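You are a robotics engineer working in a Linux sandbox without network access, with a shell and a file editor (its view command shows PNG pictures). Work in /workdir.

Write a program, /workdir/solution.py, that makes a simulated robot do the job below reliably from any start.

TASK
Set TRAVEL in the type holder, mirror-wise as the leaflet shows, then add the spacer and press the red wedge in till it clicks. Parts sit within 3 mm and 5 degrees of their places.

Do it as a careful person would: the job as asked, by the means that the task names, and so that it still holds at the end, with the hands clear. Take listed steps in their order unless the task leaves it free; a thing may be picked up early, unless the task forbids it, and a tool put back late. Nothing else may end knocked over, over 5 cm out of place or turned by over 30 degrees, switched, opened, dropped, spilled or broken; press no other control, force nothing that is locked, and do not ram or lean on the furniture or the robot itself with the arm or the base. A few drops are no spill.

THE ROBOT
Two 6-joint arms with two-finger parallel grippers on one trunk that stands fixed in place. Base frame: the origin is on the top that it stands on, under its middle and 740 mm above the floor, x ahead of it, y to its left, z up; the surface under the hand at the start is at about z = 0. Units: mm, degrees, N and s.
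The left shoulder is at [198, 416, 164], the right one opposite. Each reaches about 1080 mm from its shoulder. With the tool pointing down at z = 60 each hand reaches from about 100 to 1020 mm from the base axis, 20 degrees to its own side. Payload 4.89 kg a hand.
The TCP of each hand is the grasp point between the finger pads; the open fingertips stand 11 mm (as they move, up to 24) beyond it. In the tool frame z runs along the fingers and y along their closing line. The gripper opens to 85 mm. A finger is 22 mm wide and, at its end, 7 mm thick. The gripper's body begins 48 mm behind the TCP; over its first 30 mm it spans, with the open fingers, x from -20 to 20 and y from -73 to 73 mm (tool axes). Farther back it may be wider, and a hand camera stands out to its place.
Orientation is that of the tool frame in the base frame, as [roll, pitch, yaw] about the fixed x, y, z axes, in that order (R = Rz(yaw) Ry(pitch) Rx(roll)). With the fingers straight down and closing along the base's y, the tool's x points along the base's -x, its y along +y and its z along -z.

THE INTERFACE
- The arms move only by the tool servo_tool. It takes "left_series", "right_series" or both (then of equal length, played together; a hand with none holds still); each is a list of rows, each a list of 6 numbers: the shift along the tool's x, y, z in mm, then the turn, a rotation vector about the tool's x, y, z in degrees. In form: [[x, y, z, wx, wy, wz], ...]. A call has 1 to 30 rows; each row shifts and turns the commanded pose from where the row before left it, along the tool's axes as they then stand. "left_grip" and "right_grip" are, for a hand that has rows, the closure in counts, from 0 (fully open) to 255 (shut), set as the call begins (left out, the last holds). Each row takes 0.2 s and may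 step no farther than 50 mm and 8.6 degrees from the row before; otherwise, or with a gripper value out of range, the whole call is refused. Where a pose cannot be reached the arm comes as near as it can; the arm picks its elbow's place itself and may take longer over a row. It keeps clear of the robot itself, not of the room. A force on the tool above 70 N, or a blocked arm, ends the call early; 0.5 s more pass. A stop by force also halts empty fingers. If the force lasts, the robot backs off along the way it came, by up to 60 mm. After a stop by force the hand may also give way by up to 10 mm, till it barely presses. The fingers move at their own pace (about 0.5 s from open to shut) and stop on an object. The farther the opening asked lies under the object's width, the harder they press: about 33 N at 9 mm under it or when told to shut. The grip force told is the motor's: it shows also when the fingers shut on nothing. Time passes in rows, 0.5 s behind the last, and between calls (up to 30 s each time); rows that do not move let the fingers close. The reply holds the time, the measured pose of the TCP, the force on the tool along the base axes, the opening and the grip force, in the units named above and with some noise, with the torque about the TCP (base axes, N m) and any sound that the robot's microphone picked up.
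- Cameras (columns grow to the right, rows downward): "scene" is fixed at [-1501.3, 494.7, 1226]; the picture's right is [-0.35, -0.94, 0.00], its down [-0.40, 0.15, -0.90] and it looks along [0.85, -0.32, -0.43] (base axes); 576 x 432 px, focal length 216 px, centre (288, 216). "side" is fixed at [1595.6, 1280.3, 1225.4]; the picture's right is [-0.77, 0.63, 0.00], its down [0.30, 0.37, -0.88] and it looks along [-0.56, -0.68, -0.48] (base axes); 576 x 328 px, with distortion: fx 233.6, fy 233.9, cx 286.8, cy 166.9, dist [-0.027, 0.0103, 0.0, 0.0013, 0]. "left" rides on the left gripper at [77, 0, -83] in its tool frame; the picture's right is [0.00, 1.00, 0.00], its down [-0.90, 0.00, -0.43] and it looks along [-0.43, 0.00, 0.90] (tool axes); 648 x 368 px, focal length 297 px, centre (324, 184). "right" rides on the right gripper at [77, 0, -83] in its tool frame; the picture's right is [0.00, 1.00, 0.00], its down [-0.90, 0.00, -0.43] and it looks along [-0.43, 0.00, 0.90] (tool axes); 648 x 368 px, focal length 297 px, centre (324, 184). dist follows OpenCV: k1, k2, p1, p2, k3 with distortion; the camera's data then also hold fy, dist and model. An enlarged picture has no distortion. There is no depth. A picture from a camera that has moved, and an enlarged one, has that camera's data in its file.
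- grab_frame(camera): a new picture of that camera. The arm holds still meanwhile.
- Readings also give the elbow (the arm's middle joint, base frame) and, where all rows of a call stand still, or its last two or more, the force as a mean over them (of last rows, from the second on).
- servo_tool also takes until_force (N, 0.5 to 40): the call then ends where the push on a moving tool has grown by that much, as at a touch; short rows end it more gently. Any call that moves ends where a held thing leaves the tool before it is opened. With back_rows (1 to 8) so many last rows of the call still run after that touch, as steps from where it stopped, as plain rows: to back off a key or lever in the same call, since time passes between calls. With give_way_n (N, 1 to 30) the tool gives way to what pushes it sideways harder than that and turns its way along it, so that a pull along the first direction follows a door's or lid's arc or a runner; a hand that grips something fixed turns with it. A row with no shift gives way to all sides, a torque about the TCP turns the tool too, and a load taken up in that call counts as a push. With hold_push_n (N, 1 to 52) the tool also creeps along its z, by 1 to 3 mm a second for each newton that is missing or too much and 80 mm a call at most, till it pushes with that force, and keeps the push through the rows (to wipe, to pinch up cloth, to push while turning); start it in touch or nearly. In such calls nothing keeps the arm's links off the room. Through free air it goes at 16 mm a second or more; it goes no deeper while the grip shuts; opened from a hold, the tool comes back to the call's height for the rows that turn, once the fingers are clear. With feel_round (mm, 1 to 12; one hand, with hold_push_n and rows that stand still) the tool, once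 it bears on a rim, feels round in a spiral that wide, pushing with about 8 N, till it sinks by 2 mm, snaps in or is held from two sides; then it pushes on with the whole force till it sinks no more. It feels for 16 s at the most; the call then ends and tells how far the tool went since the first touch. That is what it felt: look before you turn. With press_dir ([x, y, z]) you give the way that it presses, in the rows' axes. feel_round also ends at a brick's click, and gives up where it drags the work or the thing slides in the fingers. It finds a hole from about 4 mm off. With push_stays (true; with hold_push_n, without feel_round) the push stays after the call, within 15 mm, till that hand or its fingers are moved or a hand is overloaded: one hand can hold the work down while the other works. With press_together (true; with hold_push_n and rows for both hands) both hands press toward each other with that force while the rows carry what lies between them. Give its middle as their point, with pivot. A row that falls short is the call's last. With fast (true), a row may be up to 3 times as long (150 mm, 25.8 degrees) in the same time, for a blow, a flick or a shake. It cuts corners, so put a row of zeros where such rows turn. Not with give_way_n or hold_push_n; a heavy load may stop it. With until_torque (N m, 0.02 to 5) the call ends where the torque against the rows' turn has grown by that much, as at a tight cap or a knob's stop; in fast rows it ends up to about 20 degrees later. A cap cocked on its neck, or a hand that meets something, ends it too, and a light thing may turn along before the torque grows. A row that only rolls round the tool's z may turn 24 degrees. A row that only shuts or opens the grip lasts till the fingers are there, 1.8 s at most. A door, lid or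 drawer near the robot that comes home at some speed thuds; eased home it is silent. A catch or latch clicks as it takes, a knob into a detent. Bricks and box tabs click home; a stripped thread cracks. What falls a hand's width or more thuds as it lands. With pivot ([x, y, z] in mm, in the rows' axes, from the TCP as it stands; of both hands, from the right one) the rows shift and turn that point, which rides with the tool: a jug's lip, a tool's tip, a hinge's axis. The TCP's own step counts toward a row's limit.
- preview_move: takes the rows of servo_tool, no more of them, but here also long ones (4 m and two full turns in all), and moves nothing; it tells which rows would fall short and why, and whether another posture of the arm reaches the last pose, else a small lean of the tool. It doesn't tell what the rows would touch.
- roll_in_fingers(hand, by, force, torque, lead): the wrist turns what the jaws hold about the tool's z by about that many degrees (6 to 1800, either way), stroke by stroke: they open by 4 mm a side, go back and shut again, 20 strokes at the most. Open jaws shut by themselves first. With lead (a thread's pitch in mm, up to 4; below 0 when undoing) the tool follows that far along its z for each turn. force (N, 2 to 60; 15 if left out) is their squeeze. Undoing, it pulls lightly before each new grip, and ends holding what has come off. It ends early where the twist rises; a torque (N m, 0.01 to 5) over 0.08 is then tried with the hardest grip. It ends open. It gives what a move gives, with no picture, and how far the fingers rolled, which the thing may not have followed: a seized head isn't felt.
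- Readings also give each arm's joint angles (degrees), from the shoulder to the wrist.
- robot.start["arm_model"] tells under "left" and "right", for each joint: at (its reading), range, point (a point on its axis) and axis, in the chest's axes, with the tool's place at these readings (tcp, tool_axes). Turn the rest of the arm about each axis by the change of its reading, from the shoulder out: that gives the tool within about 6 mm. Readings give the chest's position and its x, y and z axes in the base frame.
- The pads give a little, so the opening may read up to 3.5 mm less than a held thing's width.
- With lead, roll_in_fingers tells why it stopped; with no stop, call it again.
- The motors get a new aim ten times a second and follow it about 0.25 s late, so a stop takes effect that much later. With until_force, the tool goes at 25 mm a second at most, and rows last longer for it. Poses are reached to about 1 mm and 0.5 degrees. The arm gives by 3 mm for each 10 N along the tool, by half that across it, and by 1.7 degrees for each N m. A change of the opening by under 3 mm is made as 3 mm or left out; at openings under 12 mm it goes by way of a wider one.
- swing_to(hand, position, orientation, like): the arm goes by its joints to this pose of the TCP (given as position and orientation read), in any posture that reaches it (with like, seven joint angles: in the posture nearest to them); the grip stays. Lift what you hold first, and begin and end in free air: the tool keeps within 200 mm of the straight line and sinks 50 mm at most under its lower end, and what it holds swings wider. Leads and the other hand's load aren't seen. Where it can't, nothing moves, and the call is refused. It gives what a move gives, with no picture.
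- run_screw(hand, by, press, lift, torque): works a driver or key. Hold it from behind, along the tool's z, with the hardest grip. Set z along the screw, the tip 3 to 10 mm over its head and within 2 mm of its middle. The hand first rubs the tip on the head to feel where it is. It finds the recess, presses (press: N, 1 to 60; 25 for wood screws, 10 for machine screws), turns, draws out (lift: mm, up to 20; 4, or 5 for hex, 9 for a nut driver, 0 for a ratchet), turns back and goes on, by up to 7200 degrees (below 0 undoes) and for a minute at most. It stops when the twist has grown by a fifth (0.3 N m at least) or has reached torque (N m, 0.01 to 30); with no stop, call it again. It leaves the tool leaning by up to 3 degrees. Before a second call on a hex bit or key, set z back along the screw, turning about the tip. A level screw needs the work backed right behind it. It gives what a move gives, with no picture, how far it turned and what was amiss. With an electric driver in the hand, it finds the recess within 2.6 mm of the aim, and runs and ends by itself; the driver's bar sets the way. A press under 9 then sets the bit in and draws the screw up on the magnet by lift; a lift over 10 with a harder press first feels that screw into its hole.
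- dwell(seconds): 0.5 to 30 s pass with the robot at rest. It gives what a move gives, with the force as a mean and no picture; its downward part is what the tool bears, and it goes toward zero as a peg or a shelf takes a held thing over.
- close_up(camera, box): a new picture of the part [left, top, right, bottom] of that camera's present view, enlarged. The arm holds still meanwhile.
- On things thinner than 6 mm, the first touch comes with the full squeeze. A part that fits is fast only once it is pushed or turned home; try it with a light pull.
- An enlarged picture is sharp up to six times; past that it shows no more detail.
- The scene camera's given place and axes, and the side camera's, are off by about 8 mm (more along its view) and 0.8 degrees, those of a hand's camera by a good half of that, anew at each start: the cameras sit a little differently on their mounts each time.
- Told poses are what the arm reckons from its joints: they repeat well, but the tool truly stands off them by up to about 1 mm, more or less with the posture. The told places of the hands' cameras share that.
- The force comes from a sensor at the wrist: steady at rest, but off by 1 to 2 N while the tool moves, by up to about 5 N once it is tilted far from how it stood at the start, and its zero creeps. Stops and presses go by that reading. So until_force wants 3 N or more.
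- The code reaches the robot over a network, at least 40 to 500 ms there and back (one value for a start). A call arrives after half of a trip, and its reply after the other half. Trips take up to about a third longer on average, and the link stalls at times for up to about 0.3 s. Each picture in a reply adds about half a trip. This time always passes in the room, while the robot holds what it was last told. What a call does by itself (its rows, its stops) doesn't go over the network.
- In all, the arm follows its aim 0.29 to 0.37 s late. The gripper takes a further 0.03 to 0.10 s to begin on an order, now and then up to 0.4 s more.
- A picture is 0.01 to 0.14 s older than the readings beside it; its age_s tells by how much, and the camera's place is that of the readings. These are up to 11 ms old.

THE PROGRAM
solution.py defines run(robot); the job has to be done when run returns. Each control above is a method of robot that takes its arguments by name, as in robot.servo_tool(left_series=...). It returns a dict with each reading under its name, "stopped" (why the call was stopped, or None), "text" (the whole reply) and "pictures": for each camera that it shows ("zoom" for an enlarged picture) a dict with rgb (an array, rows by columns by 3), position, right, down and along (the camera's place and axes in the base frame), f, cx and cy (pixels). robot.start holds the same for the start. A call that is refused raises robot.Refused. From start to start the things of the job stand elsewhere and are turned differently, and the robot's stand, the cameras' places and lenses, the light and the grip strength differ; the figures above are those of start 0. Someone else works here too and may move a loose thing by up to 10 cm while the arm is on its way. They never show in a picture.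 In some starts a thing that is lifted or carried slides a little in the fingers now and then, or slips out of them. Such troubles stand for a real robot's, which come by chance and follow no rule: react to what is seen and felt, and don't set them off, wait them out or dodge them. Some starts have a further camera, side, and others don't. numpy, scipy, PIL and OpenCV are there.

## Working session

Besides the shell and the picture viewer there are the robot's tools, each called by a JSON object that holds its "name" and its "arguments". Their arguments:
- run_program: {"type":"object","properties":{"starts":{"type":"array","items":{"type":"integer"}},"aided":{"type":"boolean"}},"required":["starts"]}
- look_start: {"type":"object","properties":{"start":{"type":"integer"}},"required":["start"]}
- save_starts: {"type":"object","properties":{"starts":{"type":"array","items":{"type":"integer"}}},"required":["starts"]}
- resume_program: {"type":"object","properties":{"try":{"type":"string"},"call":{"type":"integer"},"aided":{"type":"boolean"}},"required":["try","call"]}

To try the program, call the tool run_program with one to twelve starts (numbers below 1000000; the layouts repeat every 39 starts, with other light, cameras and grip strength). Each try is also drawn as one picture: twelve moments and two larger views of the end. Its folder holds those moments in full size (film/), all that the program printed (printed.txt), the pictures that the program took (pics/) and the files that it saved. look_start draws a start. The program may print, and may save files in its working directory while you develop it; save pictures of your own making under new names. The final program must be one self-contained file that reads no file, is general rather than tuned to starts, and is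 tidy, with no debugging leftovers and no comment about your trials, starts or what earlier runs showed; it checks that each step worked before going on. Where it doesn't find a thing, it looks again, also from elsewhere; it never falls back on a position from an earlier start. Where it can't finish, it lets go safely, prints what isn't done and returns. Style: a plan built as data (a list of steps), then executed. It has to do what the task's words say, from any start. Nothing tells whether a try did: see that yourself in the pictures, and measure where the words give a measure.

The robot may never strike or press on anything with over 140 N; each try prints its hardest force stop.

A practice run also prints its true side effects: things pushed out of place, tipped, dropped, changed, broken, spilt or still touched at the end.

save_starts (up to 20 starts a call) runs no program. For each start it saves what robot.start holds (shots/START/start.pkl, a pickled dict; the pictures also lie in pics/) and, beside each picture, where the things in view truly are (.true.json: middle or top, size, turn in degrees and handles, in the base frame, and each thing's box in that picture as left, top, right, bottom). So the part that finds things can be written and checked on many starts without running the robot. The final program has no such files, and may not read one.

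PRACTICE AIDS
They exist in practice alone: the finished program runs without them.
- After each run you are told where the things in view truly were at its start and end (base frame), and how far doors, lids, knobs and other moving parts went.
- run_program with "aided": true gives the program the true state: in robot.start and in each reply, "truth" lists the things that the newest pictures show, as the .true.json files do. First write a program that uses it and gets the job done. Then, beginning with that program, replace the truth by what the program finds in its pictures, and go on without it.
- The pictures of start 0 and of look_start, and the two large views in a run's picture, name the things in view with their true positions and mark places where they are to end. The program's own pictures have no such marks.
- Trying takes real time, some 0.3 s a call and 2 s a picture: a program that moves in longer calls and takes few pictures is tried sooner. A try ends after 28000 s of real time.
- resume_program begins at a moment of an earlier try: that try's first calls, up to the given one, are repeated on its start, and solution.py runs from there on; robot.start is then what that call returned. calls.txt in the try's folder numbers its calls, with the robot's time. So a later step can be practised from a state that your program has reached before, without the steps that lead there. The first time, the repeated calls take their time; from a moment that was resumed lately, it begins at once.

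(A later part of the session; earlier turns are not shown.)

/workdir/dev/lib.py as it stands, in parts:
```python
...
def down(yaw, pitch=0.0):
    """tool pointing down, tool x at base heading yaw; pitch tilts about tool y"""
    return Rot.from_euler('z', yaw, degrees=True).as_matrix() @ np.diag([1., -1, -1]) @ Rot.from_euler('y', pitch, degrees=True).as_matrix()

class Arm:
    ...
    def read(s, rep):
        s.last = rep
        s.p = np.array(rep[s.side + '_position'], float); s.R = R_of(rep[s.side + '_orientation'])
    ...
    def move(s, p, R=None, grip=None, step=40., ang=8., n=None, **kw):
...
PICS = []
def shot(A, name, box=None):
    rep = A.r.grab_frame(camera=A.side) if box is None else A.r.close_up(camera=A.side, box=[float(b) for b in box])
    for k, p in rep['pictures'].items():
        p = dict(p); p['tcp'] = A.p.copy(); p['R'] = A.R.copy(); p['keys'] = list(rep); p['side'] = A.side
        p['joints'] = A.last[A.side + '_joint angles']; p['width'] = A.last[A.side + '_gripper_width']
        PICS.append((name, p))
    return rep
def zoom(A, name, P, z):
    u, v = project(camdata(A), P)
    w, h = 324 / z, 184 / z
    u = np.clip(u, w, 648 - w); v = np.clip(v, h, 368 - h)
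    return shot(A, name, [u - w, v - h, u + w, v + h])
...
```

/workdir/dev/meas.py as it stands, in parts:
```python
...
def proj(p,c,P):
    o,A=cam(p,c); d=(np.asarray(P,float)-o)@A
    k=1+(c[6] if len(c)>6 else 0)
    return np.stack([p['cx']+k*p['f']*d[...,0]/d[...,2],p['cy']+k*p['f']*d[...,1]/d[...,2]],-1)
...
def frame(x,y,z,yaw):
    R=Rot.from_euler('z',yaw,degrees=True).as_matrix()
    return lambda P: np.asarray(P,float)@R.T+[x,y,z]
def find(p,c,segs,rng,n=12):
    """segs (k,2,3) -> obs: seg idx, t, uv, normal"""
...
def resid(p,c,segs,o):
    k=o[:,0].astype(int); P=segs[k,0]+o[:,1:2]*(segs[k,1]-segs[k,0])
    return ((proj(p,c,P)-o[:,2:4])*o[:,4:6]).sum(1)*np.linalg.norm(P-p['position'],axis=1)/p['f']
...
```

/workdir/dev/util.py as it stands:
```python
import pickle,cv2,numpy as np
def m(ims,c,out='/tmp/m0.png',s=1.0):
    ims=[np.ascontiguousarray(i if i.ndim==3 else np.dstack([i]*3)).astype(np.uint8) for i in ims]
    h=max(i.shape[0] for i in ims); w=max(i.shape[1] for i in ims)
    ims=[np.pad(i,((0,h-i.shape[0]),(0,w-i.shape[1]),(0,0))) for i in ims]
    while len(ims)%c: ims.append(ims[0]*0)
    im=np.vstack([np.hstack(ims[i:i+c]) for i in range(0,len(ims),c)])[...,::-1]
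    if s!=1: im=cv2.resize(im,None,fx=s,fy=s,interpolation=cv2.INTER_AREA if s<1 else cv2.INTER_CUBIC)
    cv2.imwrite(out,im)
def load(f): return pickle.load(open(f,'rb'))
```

```bash
cd /workdir/dev; python3 -c "
from util import *
import glob
ims=[]
for f in sorted(glob.glob('../runs/008*/survey.pkl')):
    P,t=load(f); ims+=[p['rgb'] for n,p in P if n in ('L','R','Rz')]
m(ims,3,s=.7)
"
```

```text
(no output)
```

View /tmp/m0.png

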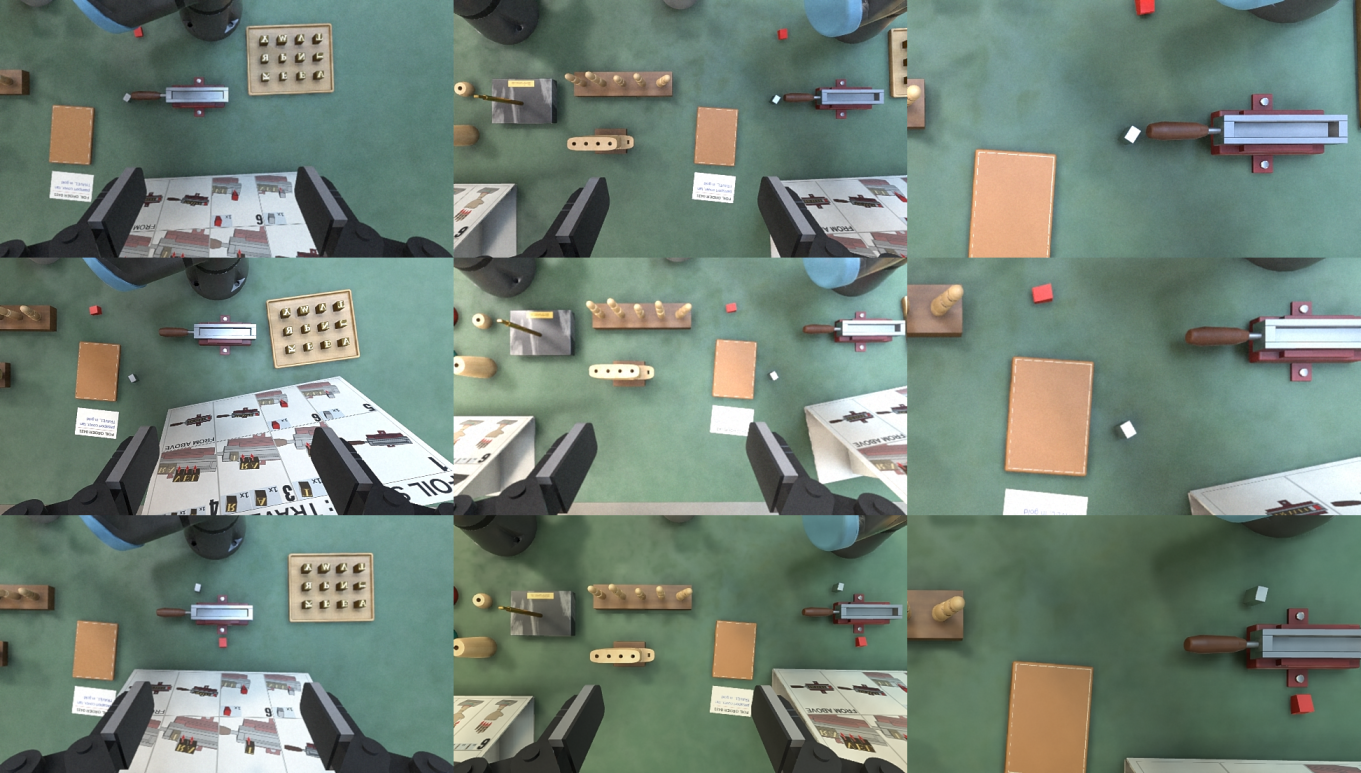

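```bash
cd /workdir; cat > dev/explore5.py <<'EOF'
import re
def run(robot):
    L = Arm(robot, 'left'); Rr = Arm(robot, 'right')
    L.move([*L.p[:2], 380]); L.move([300, 700, 380]); L.move([270, 700, 150], grip=170)
    out = []
    def probe(A, p0, p, R):
        # to p0 first, then straight to p in short rows
        keep = A.p, A.R
        rows = A.rows(p0, R, n=4); A.p, A.R = np.array(p0, float), R
        rows += A.rows(p, R, n=26); A.p, A.R = keep
        t = robot.preview_move(**{A.side + '_series': rows})['text']
        out.append((list(p0), list(p), R, t))
        mm = re.search(r'row (\d+)', t)
        return (int(mm.group(1)) if mm else 31), t
    e = np.array([np.cos(.9), np.sin(.9), 0]); B = np.array([60, 420, 0.])
    for z, tilt in ((35, 0), (63, 0), (110, 0), (63, 20), (63, -20), (55, 38), (55, -38)):
        line = []
        for rel in range(0, 360, 30):
            yaw = np.degrees(.9) + rel
            k, t = probe(L, B + 360 * e + [0, 0, z], B + 100 * e + [0, 0, z], down(yaw, tilt))
            line.append('%4d' % (360 - (k - 5) * 10) if k > 4 else '  --')
        print(z, '%3d' % tilt, *line)
    pickle.dump(out, open('probe.pkl', 'wb'))
    for i in (0, 3, 6, 9, 12, 15, 40): print(re.sub(r'row (\d+, )+', 'row ..', out[i][3]))
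EOF
cat dev/lib.py dev/explore5.py > solution.py
```

```text
(no output)
```

{"name": "run_program", "arguments": {"starts": [24], "aided": true}}

```text
start 24: the program ran to its end; ended at 27 s after 87 calls; force stops 0; side effects: none; picture: runs/009_start24/film.png
truly, at the start (base frame, mm): brass letter r type middle [214.0, 588.0, 17.0], turned 98.0 degrees; brass letter a type middle [239.0, 718.0, 17.0], turned 98.0 degrees; brass letter e type middle [245.0, 677.0, 17.0], turned -82.0 degrees; red locking wedge middle [163.0, 127.0, 4.0], turned -81.0 degrees; foil order slip middle [435.0, 130.0, 0.0], turned -96.0 degrees; wooden palm middle [320.0, -113.0, 57.0], turned -90.0 degrees; passport cover middle [310.0, 135.0, 5.0], turned -94.0 degrees; palm block middle [320.0, -118.0, 15.0], turned -90.0 degrees; wooden thumb middle [185.0, 11.0, 44.0], turned -90.0 degrees; medium wooden finger middle [185.0, -39.0, 50.0], turned -90.0 degrees; short wooden finger middle [185.0, -85.0, 42.0], turned -90.0 degrees; long wooden finger middle [185.0, -131.0, 56.0], turned -90.0 degrees; finger block middle [185.0, -85.0, 10.0], turned -90.0 degrees; medium wooden finger middle [185.0, -177.0, 50.0], turned -90.0 degrees; brass letter f type middle [251.0, 635.0, 17.0], turned -82.0 degrees
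truly, at the end (base frame, mm): brass letter r type middle [214.0, 588.0, 17.0], turned 98.0 degrees; brass letter a type middle [239.0, 718.0, 17.0], turned 98.0 degrees; brass letter e type middle [245.0, 677.0, 17.0], turned -82.0 degrees; red locking wedge middle [163.0, 127.0, 4.0], turned -81.0 degrees; brass letter f type middle [251.0, 635.0, 17.0], turned -82.0 degrees; type case middle [205.0, 650.0, 6.0], turned -82.0 degrees; brass letter k type middle [257.0, 594.0, 17.0], turned 8.0 degrees; brass letter w type middle [166.0, 623.0, 17.0], turned 98.0 degrees; foil stamp leaflet middle [453.0, 529.0, 133.0], turned -79.0 degrees; foil order slip middle [435.0, 130.0, 0.0], turned -96.0 degrees; wooden palm middle [320.0, -113.0, 57.0], turned -90.0 degrees; passport cover middle [310.0, 135.0, 5.0], turned -94.0 degrees; palm block middle [320.0, -118.0, 15.0], turned -90.0 degrees; wooden thumb middle [185.0, 11.0, 44.0], turned -90.0 degrees; medium wooden finger middle [185.0, -39.0, 50.0], turned -90.0 degrees; short wooden finger middle [185.0, -85.0, 42.0], turned -90.0 degrees
35   0   --  300  250  250  250  250  250  250  250  250  250   --
63   0   --  300  220  210  220  220  210  230  230  210  220   --
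110   0   --  300  200  190  210  210  190  220  220  190  210   --
63  20   --  320  280  230  170  150  150  190  210  210  250   --
63 -20   --  320  190  210  250  310  330  320  280  230  170   --
55  38   --   --  320  220  130  130  130  140  180  210  270   --
55 -38   --  340  180  210  270   --   --   --  320  220  130   --
left hand would fall short: row ..30 (row 4: joint 6 at its end (1 is at the shoulder); short by 23.0 mm and 26.0 degrees; no clear posture reaches the last pose from here)
left hand would fall short: row ..30 (row 16: the arm would meet the robot's body; short by 4.0 mm and 0.0 degrees; no clear posture reaches the last pose from here)
left hand would fall short: row ..30 (row 16: the arm would meet the robot's body; short by 4.0 mm and 0.0 degrees; no clear posture reaches the last pose from here)
left hand would fall short: row ..30 (row 16: the arm would meet the robot's body; short by 4.0 mm and 0.0 degrees; no clear posture reaches the last pose from here)
left hand would fall short: row ..30 (row 4: joint 6 at its end (1 is at the shoulder); short by 18.0 mm and 26.0 degrees; no clear posture reaches the last pose from here)
left hand would fall short: row ..30 (row 20: the arm would meet the robot's body; short by 13.0 mm and 0.0 degrees; no clear posture reaches the last pose from here)
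left hand would fall short: row ..30 (row 24: the arm would meet the robot's body; short by 9.0 mm and 0.0 degrees; no clear posture reaches the last pose from here)
```

```bash
cd /workdir; cat > dev/explore6.py <<'EOF'
import re
def run(robot):
    L = Arm(robot, 'left'); Rr = Arm(robot, 'right')
    L.move([*L.p[:2], 380]); Rr.move([*Rr.p[:2], 380], grip=170)
    Rr.move([330, 100, 300], down(270))
    def probe(A, p0, p, R):
        keep = A.p, A.R
        rows = A.rows(p0, R, n=4); A.p, A.R = np.array(p0, float), R
        rows += A.rows(p, R, n=26); A.p, A.R = keep
        t = robot.preview_move(**{A.side + '_series': rows})['text']
        mm = re.search(r'row (\d+)', t)
        w = re.search(r'\(row \d+: ([^;]*)', t)
        return (int(mm.group(1)) if mm else 31), (w.group(1) if w else '')
    for park in ([200, 900, 380], [-100, 880, 380], [-300, 700, 380]):
        L.move(park, down(180 + (40 if park[0] < 0 else 0))); print('park', L.last['left_joint angles'])
        for x in (220, 270, 320):
            line = []; why = set()
            for tilt in (0, -15, -25, -38):
                k, t = probe(Rr, [x, 280, 63], [x, 540, 63], down(270, tilt))
                line.append('%4d' % (280 + (k - 4) * 10) if k > 4 else '  --'); why.add(t)
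            print(x, *line, why)
    shot(Rr, 'a')
    # resolution far out
    Rr.move([270, 380, 250], down(270, -15)); Rr.move([270, 380, 130], down(270, -15))
    print(Rr.last['right_joint angles'])
    print([robot.servo_tool(right_series=[[0, d, 0, 0, 0, 0]])['right_position'] for d in [.3] * 6 + [-.3] * 6])
    Rr.move([270, 380, 250]); Rr.move([380, 0, 330], down(180))
    L.move([200, 900, 380], down(180)); L.move([150, 800, 170], down(180), grip=170)
    j = L.last['left_joint angles']; print(j)
    try:
        rep = robot.swing_to(hand='left', position=[150, 800, 150], orientation=[180, 0, 180], like=[j[0], j[1] + 15, 0, j[3] - 10, -50, -90, j[6] + 180])
        L.read(rep); print(rep['left_joint angles'], rep['time_s'], rep['stopped'])
        e = np.array([np.cos(.9), np.sin(.9), 0]); B = np.array([60, 420, 0.])
        for z, tilt in ((35, 0), (63, 0), (110, 0), (55, 38), (55, -38)):
            line = []
            for rel in range(0, 360, 30):
                k, t = probe(L, B + 360 * e + [0, 0, z], B + 100 * e + [0, 0, z], down(np.degrees(.9) + rel, tilt))
                line.append('%4d' % (360 - (k - 5) * 10) if k > 4 else '  --')
            print(z, '%3d' % tilt, *line)
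    except robot.Refused as ex: print(ex)
EOF
cat dev/lib.py dev/explore6.py > solution.py
```

```text
(no output)
```

{"name": "run_program", "arguments": {"starts": [24], "aided": true}}

```text
start 24: the program ran to its end; ended at 75 s after 122 calls; force stops 0; side effects: none; picture: runs/010_start24/film.png
truly, at the start (base frame, mm): brass letter r type middle [214.0, 588.0, 17.0], turned 98.0 degrees; brass letter a type middle [239.0, 718.0, 17.0], turned 98.0 degrees; brass letter e type middle [245.0, 677.0, 17.0], turned -82.0 degrees; red locking wedge middle [163.0, 127.0, 4.0], turned -81.0 degrees; foil order slip middle [435.0, 130.0, 0.0], turned -96.0 degrees; wooden palm middle [320.0, -113.0, 57.0], turned -90.0 degrees; passport cover middle [310.0, 135.0, 5.0], turned -94.0 degrees; palm block middle [320.0, -118.0, 15.0], turned -90.0 degrees; wooden thumb middle [185.0, 11.0, 44.0], turned -90.0 degrees; medium wooden finger middle [185.0, -39.0, 50.0], turned -90.0 degrees; short wooden finger middle [185.0, -85.0, 42.0], turned -90.0 degrees; long wooden finger middle [185.0, -131.0, 56.0], turned -90.0 degrees; finger block middle [185.0, -85.0, 10.0], turned -90.0 degrees; medium wooden finger middle [185.0, -177.0, 50.0], turned -90.0 degrees; brass letter f type middle [251.0, 635.0, 17.0], turned -82.0 degrees
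truly, at the end (base frame, mm): brass letter a type middle [239.0, 718.0, 17.0], turned 98.0 degrees; brass letter e type middle [245.0, 677.0, 17.0], turned -82.0 degrees; steel spacer middle [326.0, 224.0, 10.0], turned -60.0 degrees; red locking wedge middle [163.0, 127.0, 4.0], turned -81.0 degrees; type case middle [205.0, 650.0, 6.0], turned -82.0 degrees; brass letter w type middle [166.0, 623.0, 17.0], turned 98.0 degrees; brass letter f type middle [251.0, 635.0, 17.0], turned -82.0 degrees; brass letter k type middle [257.0, 594.0, 17.0], turned 8.0 degrees; wooden palm middle [320.0, -113.0, 57.0], turned -90.0 degrees; medium wooden finger middle [185.0, -39.0, 50.0], turned -90.0 degrees; wooden thumb middle [185.0, 11.0, 44.0], turned -90.0 degrees; palm block middle [320.0, -118.0, 15.0], turned -90.0 degrees; short wooden finger middle [185.0, -85.0, 42.0], turned -90.0 degrees; foil order slip middle [435.0, 130.0, 0.0], turned -96.0 degrees; passport cover middle [310.0, 135.0, 5.0], turned -94.0 degrees; long wooden finger middle [185.0, -131.0, 56.0], turned -90.0 degrees
park [-89.4, -1.3, 0.0, 86.4, 85.1, 89.8, -89.4]
220  290  320  330  350 {'the arm would meet the other arm'}
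270  310  340  350  380 {'the arm would meet the other arm'}
320  360  380  390  410 {'the arm would meet the other arm'}
park [-124.9, -3.1, 0.0, 88.1, 85.3, 90.1, -84.8]
220  380  400  420  440 {'the arm would meet the other arm'}
270  420  440  450  470 {'the arm would meet the other arm'}
320  470  530  550  550 {'', 'joint 3 at its end (1 is at the shoulder)'}
park [-159.2, -7.2, 0.0, 91.6, 84.2, 90.1, -119.2]
220  440  500  510  530 {"the arm would meet the robot's body", 'the arm would meet the other arm'}
270  470  530  550  550 {'', "the arm would meet the robot's body"}
320  470  530  550  550 {'', 'joint 3 at its end (1 is at the shoulder)'}
[64.1, 42.8, 0.0, 67.5, 124.1, 83.7, -25.2]
[[270.0, 379.7, 130.3], [270.0, 379.7, 130.2], [269.1, 379.9, 130.1], [269.1, 379.9, 130.2], [268.6, 379.1, 130.2], [268.4, 379.3, 130.3], [268.6, 379.1, 130.1], [268.6, 379.1, 130.1], [269.2, 380.0, 130.1], [269.2, 380.0, 130.2], [270.1, 379.3, 129.8], [270.0, 379.3, 129.8]]
move [200 900 380] -> [199.4 899.2 377.9] None
[-96.7, -11.9, 0.0, 127.1, 115.3, 90.0, -97.0]
[-96.6, 16.4, 0.0, 100.9, -62.9, -90.1, 83.3] 59.4 None
35   0  190  200  200  190  190  190  190   --   --   --   --  190
63   0  190  200  200  190  200  200  190   --   --   --   --  200
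110   0  190  190  190  190  200  200  190   --   --   --   --  200
55  38  320  290  190  150  130   --   --   --   --   --   --  300
55 -38   --   --   --  210  260  300  320   --   --   --   --   --
```

```bash
cd /workdir; cat > dev/explore7.py <<'EOF'
def run(robot):
    L = Arm(robot, 'left'); Rr = Arm(robot, 'right')
    T = {t['name'].split()[2]: t['centre'] for t in robot.start['truth'] if 'letter' in t['name']}
    L.move([376, 594, 150], down(201), grip=0)
    for yaw, pitch, dx, z in ((201, 25.6, 20, 100), (201, 0, 0, 80), (111, 0, 0, 80), (291, 0, 0, 80)):
        R = down(yaw, pitch)
        L.move([376 - dx * R[0, 0], 594 - dx * R[1, 0], z], R)
        for k in 'travel': zoom(L, k, [*T[k][:2], 22], 6)
    L.move([376, 594, 200], down(201))
    L.move([350, 330, 330], down(180), grip=204)
    # right camera looks at the left hand from the side
    Rr.move([350, -100, 350], down(270, 0))
    Rr.move([350, 60, 330], down(270, -55), grip=0)
    shot(Rr, 'g'); zoom(Rr, 'gz', [350, 330, 320], 6); zoom(Rr, 'gz', [340, 330, 400], 2)
    L.move([350, 330, 330], down(270))
    shot(Rr, 'g'); zoom(Rr, 'gz', [350, 330, 320], 6); zoom(Rr, 'gz', [350, 330, 400], 2)
    print(L.p, L.R)
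    pickle.dump(PICS, open('pics7.pkl', 'wb'))
EOF
cat dev/lib.py dev/explore7.py > solution.py
```

```text
(no output)
```

{"name": "run_program", "arguments": {"starts": [32], "aided": true}}

```text
start 32: the program ran to its end; ended at 48 s after 40 calls; force stops 0; side effects: none; picture: runs/011_start32/film.png
truly, at the start (base frame, mm): brass letter t type middle [313.0, 637.0, 17.0], turned -69.0 degrees; brass letter r type middle [399.0, 536.0, 17.0], turned 111.0 degrees; brass letter a type middle [393.0, 669.0, 17.0], turned 111.0 degrees; brass letter v type middle [328.0, 598.0, 17.0], turned -69.0 degrees; brass letter e type middle [408.0, 629.0, 17.0], turned -69.0 degrees; brass letter l type middle [353.0, 653.0, 17.0], turned 21.0 degrees; steel spacer middle [375.0, 273.0, 10.0], turned 73.0 degrees; red locking wedge middle [213.0, 352.0, 4.0], turned -85.0 degrees; brass letter y type middle [359.0, 520.0, 17.0], turned -69.0 degrees; brass letter w type middle [343.0, 559.0, 17.0], turned 111.0 degrees; brass letter p type middle [383.0, 575.0, 17.0], turned -69.0 degrees; brass letter n type middle [368.0, 614.0, 17.0], turned -69.0 degrees; brass letter k type middle [439.0, 551.0, 17.0], turned 21.0 degrees; brass letter f type middle [423.0, 590.0, 17.0], turned -69.0 degrees; type case middle [376.0, 594.0, 6.0], turned -69.0 degrees; passport cover middle [410.0, 35.0, 5.0], turned -94.0 degrees
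truly, at the end (base frame, mm): brass letter t type middle [313.0, 637.0, 17.0], turned -69.0 degrees; brass letter r type middle [399.0, 536.0, 17.0], turned 111.0 degrees; brass letter a type middle [393.0, 669.0, 17.0], turned 111.0 degrees; brass letter v type middle [328.0, 598.0, 17.0], turned -69.0 degrees; brass letter e type middle [408.0, 629.0, 17.0], turned -69.0 degrees; brass letter l type middle [353.0, 653.0, 17.0], turned 21.0 degrees; steel spacer middle [375.0, 273.0, 10.0], turned 73.0 degrees; red locking wedge middle [213.0, 352.0, 4.0], turned -85.0 degrees; wooden thumb middle [285.0, -89.0, 44.0], turned -90.0 degrees; passport cover middle [410.0, 35.0, 5.0], turned -94.0 degrees; medium wooden finger middle [285.0, -139.0, 50.0], turned -90.0 degrees; foil stamp leaflet middle [612.0, 341.0, 133.0], turned -88.0 degrees; brass letter y type middle [359.0, 520.0, 17.0], turned -69.0 degrees; foil order slip middle [535.0, 30.0, 0.0], turned -96.0 degrees; short wooden finger middle [285.0, -185.0, 42.0], turned -90.0 degrees; brass letter w type middle [343.0, 559.0, 17.0], turned 111.0 degrees
[350.2 330.4 330.3] [[-6.98121777e-03 -9.99975631e-01 -2.43691461e-05]
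 [-9.99969539e-01  6.98126030e-03 -3.49056635e-03]
 [ 3.49065142e-03 -1.22298005e-16 -9.99993908e-01]]
```

```bash
cd /workdir/dev; cat > m4.py <<'EOF'
from meas import *
P=load('../runs/011_start32/pics7.pkl')
c=np.zeros(6)
def plane(p,c,o,e1,e2,a0,a1,b0,b1,res,tick):
    uu,vv=np.meshgrid(np.arange(a0,a1,res),np.arange(b1,b0,-res))
    q=proj(p,c,np.array(o)+uu[...,None]*np.array(e1)+vv[...,None]*np.array(e2)).astype(np.float32)-.5
    im=cv2.remap(p['rgb'],q[...,0],q[...,1],cv2.INTER_CUBIC)
    for u in range(a0,a1):
        k=int(round((u-a0)/res))
        if u%tick==0: cv2.line(im,(k,0),(k,12),(255,255,0),1);cv2.putText(im,str(u),(k-10,24),0,.35,(255,255,0))
    for v in range(b0,b1):
        k=int(round((b1-v)/res))
        if v%tick==0: cv2.line(im,(0,k),(12,k),(255,255,0),1);cv2.putText(im,str(v),(14,k+3),0,.35,(255,255,0))
    return im
G=[p for n,p in P if n[0]=='g']
if __name__=='__main__':
  m([plane(G[0],c,[350,330,330],[1,0,0],[0,0,1],-130,100,-40,220,.5,20),plane(G[3],c,[350,330,330],[1,0,0],[0,0,1],-115,115,-40,220,.5,20),plane(G[1],c,[350,315,330],[1,0,0],[0,0,1],-23,23,-32,20,.1,5),plane(G[4],c,[350,319,330],[1,0,0],[0,0,1],-23,23,-32,20,.1,5)],4)
EOF
python3 m4.py
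```

```text
(no output)
```

View /tmp/m0.png

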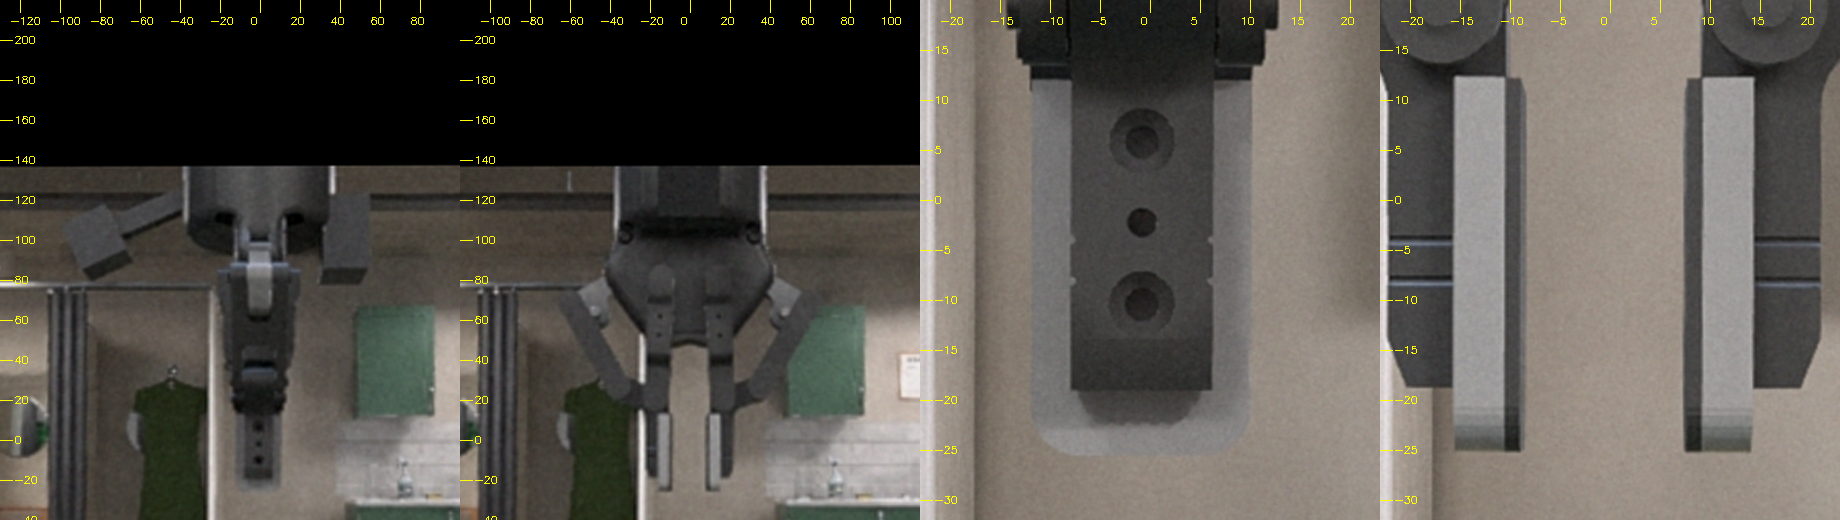

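```bash
cd /workdir/dev; cat > m5.py <<'EOF'
from meas import *
from m4 import plane
np.set_printoptions(suppress=True,linewidth=150)
P=load('../runs/011_start32/pics7.pkl'); c=load('x32b.pkl')[:6]
T=dict(t=(313,637,-69,15),r=(399,536,111,16),a=(393,669,111,17),v=(328,598,-69,16),e=(408,629,-69,15),l=(353,653,21,14))
def rect(x0,x1,w,z): 
    c=[[x0,-w,z],[x1,-w,z],[x1,w,z],[x0,w,z]]
    return [[c[i],c[(i+1)%4]] for i in range(4)]
ims=[];out={}
for k,(x,y,yaw,w) in T.items():
    V=[p for n,p in P if n==k]
    # glyph height and place from agreement between the views
    def R(p,x,y,z,yaw,res=.05):
        F=frame(x,y,z,yaw); uu,vv=np.meshgrid(np.arange(-10,10,res)+res/2,np.arange(10,-10,-res)-res/2)
        q=proj(p,c,F(np.stack([uu,vv,uu*0],-1))).astype(np.float32)-.5
        return cv2.remap(p['rgb'],q[...,0],q[...,1],cv2.INTER_CUBIC)
    def box(q): return frame(*q[:4])(np.array(rect(-q[4]/2,q[4]/2,q[5]/2,0)))
    q=np.array([x,y,27.8,yaw,w,17.])
    # per-view xy shift removed by fitting views on their own after the joint fit
    for rng in (.9,.7,.5,.4):
        O=[find(p,c,box(q),rng,12) for p in V]
        r=least_squares(lambda q:np.concatenate([resid(p,c,box(q),o) for p,o in zip(V,O)]),q,loss='cauchy',f_scale=.15); q=r.x
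    print(k,q.round(2),np.median(abs(r.fun)).round(3))
    ims+=[R(p,q[0],q[1],29,q[3],.08) for p in V[:2]]
    out[k]=q
pickle.dump(out,open('lq.pkl','wb'))
m(ims,6)
EOF
python3 m5.py
```

```text
t [312.41 637.81  26.65 -68.78  15.54  17.08] 0.18
r [398.44 536.09  26.89 111.43  16.35  17.09] 0.044
a [392.67 669.23  26.63 111.33  16.99  17.15] 0.098
v [327.78 598.58  26.77 -68.64  15.87  17.06] 0.045
e [407.94 629.96  26.85 -68.65  14.85  17.06] 0.057
l [352.5  653.44  26.69  21.24  14.43  17.12] 0.087
```

View /tmp/m0.png

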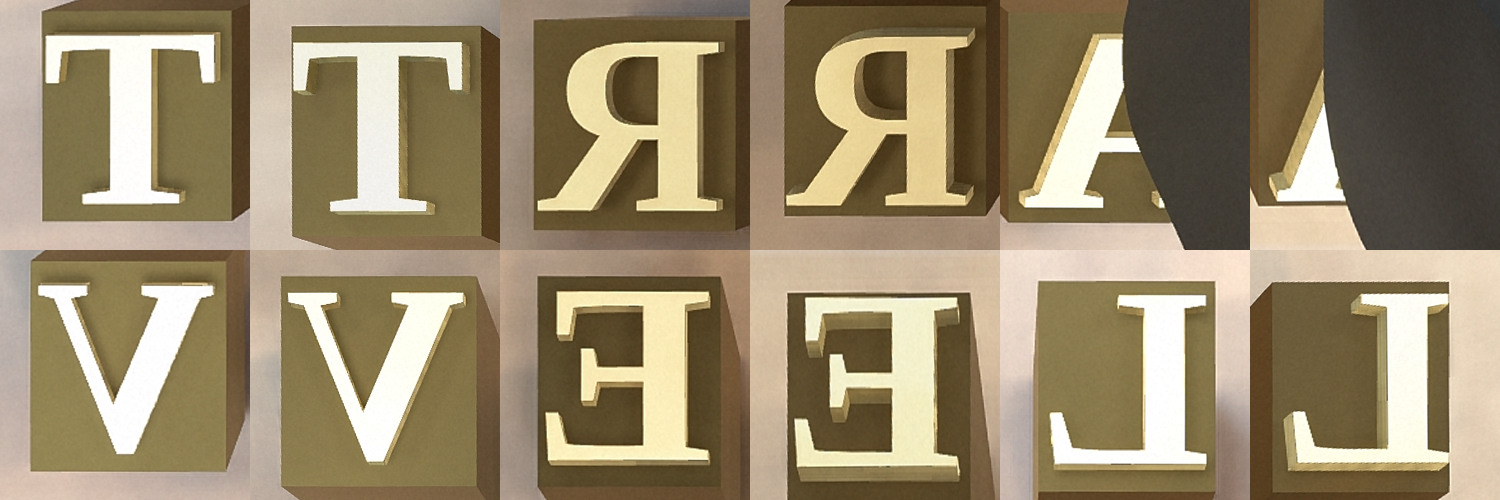

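```bash
cd /workdir/dev; cat > m6.py <<'EOF'
from meas import *
np.set_printoptions(suppress=True,linewidth=150)
P=load('../runs/011_start32/pics7.pkl'); c=load('x32b.pkl')[:6]; Q=load('lq.pkl')
P2=[p for n,p in load('../runs/005_start32/pics2.pkl') if n=='lz']
def rect(x0,x1,w,z): 
    c=[[x0,-w,z],[x1,-w,z],[x1,w,z],[x0,w,z]]
    return [[c[i],c[(i+1)%4]] for i in range(4)]
ims=[];G={}
res=.04
for k,p in zip('travel',P2):
    q=Q[k].copy(); q[2]=26.8
    def box(y): return frame(y[0],y[1],26.8,y[2])(np.array(rect(-y[3]/2,y[3]/2,y[4]/2,0)))
    y=q[[0,1,3,4,5]]
    for rng in (.6,.4,.3):
        o=find(p,c,box(y),rng,12)
        y=least_squares(lambda y:resid(p,c,box(y),o),y,loss='cauchy',f_scale=.1).x
    F=frame(y[0],y[1],28.8,y[2]); uu,vv=np.meshgrid(np.arange(-10,10,res)+res/2,np.arange(10,-10,-res)-res/2)
    uv=proj(p,c,F(np.stack([uu,vv,uu*0],-1))).astype(np.float32)-.5
    im=cv2.remap(p['rgb'],uv[...,0],uv[...,1],cv2.INTER_CUBIC)
    g=cv2.GaussianBlur(im[...,1].astype(np.float32),(0,0),1.5)
    inside=(abs(uu)<y[3]/2)&(abs(vv)<7.6)
    hi=np.percentile(g[inside],88); lo=np.percentile(g[inside],25)
    M=((g>lo+.68*(hi-lo))&inside).astype(np.uint8)
    M=cv2.morphologyEx(M,cv2.MORPH_OPEN,np.ones((5,5),np.uint8))
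    n,l,st,_=cv2.connectedComponentsWithStats(M); M=(l==1+st[1:,4].argmax()).astype(np.uint8)
    M=cv2.dilate(M,np.ones((3,3),np.uint8))
    cs,_=cv2.findContours(M,cv2.RETR_CCOMP,cv2.CHAIN_APPROX_NONE)
    polys=[]
    for ct in cs:
        if cv2.contourArea(ct)<500: continue
        a=cv2.approxPolyDP(ct,4,True)[:,0]
        cv2.polylines(im,[a],True,(255,0,0),1)
        polys.append(np.stack([(a[:,0]+.5)*res-10,10-(a[:,1]+.5)*res],1))
    allp=np.vstack(polys); ctr=(allp.max(0)+allp.min(0))/2
    print(k,y.round(2),'glyph box',allp.min(0).round(2),allp.max(0).round(2),[len(a) for a in polys])
    G[k.upper()]=[np.round((a-[ctr[0],0])*10).astype(int).ravel().tolist() for a in polys]
    ims.append(im)
print(G); pickle.dump(G,open('glyphs.pkl','wb'))
m(ims,3,s=.6)
EOF
python3 m6.py
```

```text
t [312.48 637.71 -68.64  15.35  17.16] glyph box [-6.58 -6.74] [6.86 6.74] [17]
r [398.38 535.98 111.25  16.37  17.03] glyph box [-7.14 -6.66] [7.34 6.82] [23, 9]
a [392.57 668.96 111.25  16.83  17.08] glyph box [-7.66 -6.62] [7.34 6.9 ] [16, 3]
v [327.76 598.59 -68.79  15.85  17.11] glyph box [-6.9 -6.7] [7.02 6.78] [16]
e [407.85 629.82 -68.77  14.88  17.06] glyph box [-6.46 -6.94] [6.54 6.58] [24]
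l [352.57 653.3   21.37  14.35  17.04] glyph box [-6.3 -6.9] [6.18 6.62] [15]
{'T': [[-67, 67, -67, 30, -57, 31, -53, 55, -18, 57, -16, 55, -16, -56, -37, -59, -38, -67, 38, -67, 38, -60, 17, -56, 17, 56, 54, 55, 58, 30, 67, 29, 67, 67]], 'R': [[72, 68, -12, 67, -25, 64, -41, 55, -49, 37, -48, 17, -37, 1, -23, -7, -59, -57, -72, -59, -72, -66, -28, -66, 7, -11, 12, -9, 24, -11, 24, -55, 8, -59, 8, -67, 72, -66, 72, -59, 56, -55, 56, 57, 72, 61], [-10, 53, 4, 57, 24, 57, 23, 2, -2, 3, -14, 11, -18, 21, -18, 39, -15, 47]], 'A': [[-15, 69, -65, -56, -75, -59, -75, -66, -13, -66, -13, -58, -28, -55, -15, -22, 37, -22, 50, -55, 33, -58, 33, -65, 75, -66, 75, -58, 65, -55, 16, 69], [11, 47, 32, -10, -11, -9]], 'V': [[-70, 68, -70, 59, -57, 55, -7, -67, 7, -67, 60, 58, 70, 60, 70, 67, 13, 67, 13, 60, 22, 59, 26, 56, -10, -27, -44, 57, -32, 60, -32, 68]], 'E': [[-56, 66, -56, 31, -46, 32, -42, 53, 13, 54, 12, 6, -23, 6, -27, 20, -37, 20, -36, -21, -26, -21, -22, -6, 13, -7, 13, -57, -47, -56, -55, -31, -65, -31, -63, -69, 65, -69, 65, -61, 49, -58, 48, 56, 64, 59, 65, 66]], 'L': [[-7, 66, -7, 59, 13, 55, 13, -56, -20, -58, -44, -56, -53, -29, -62, -27, -59, -68, 62, -69, 61, -61, 45, -57, 45, 56, 62, 58, 62, 66]]}
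```

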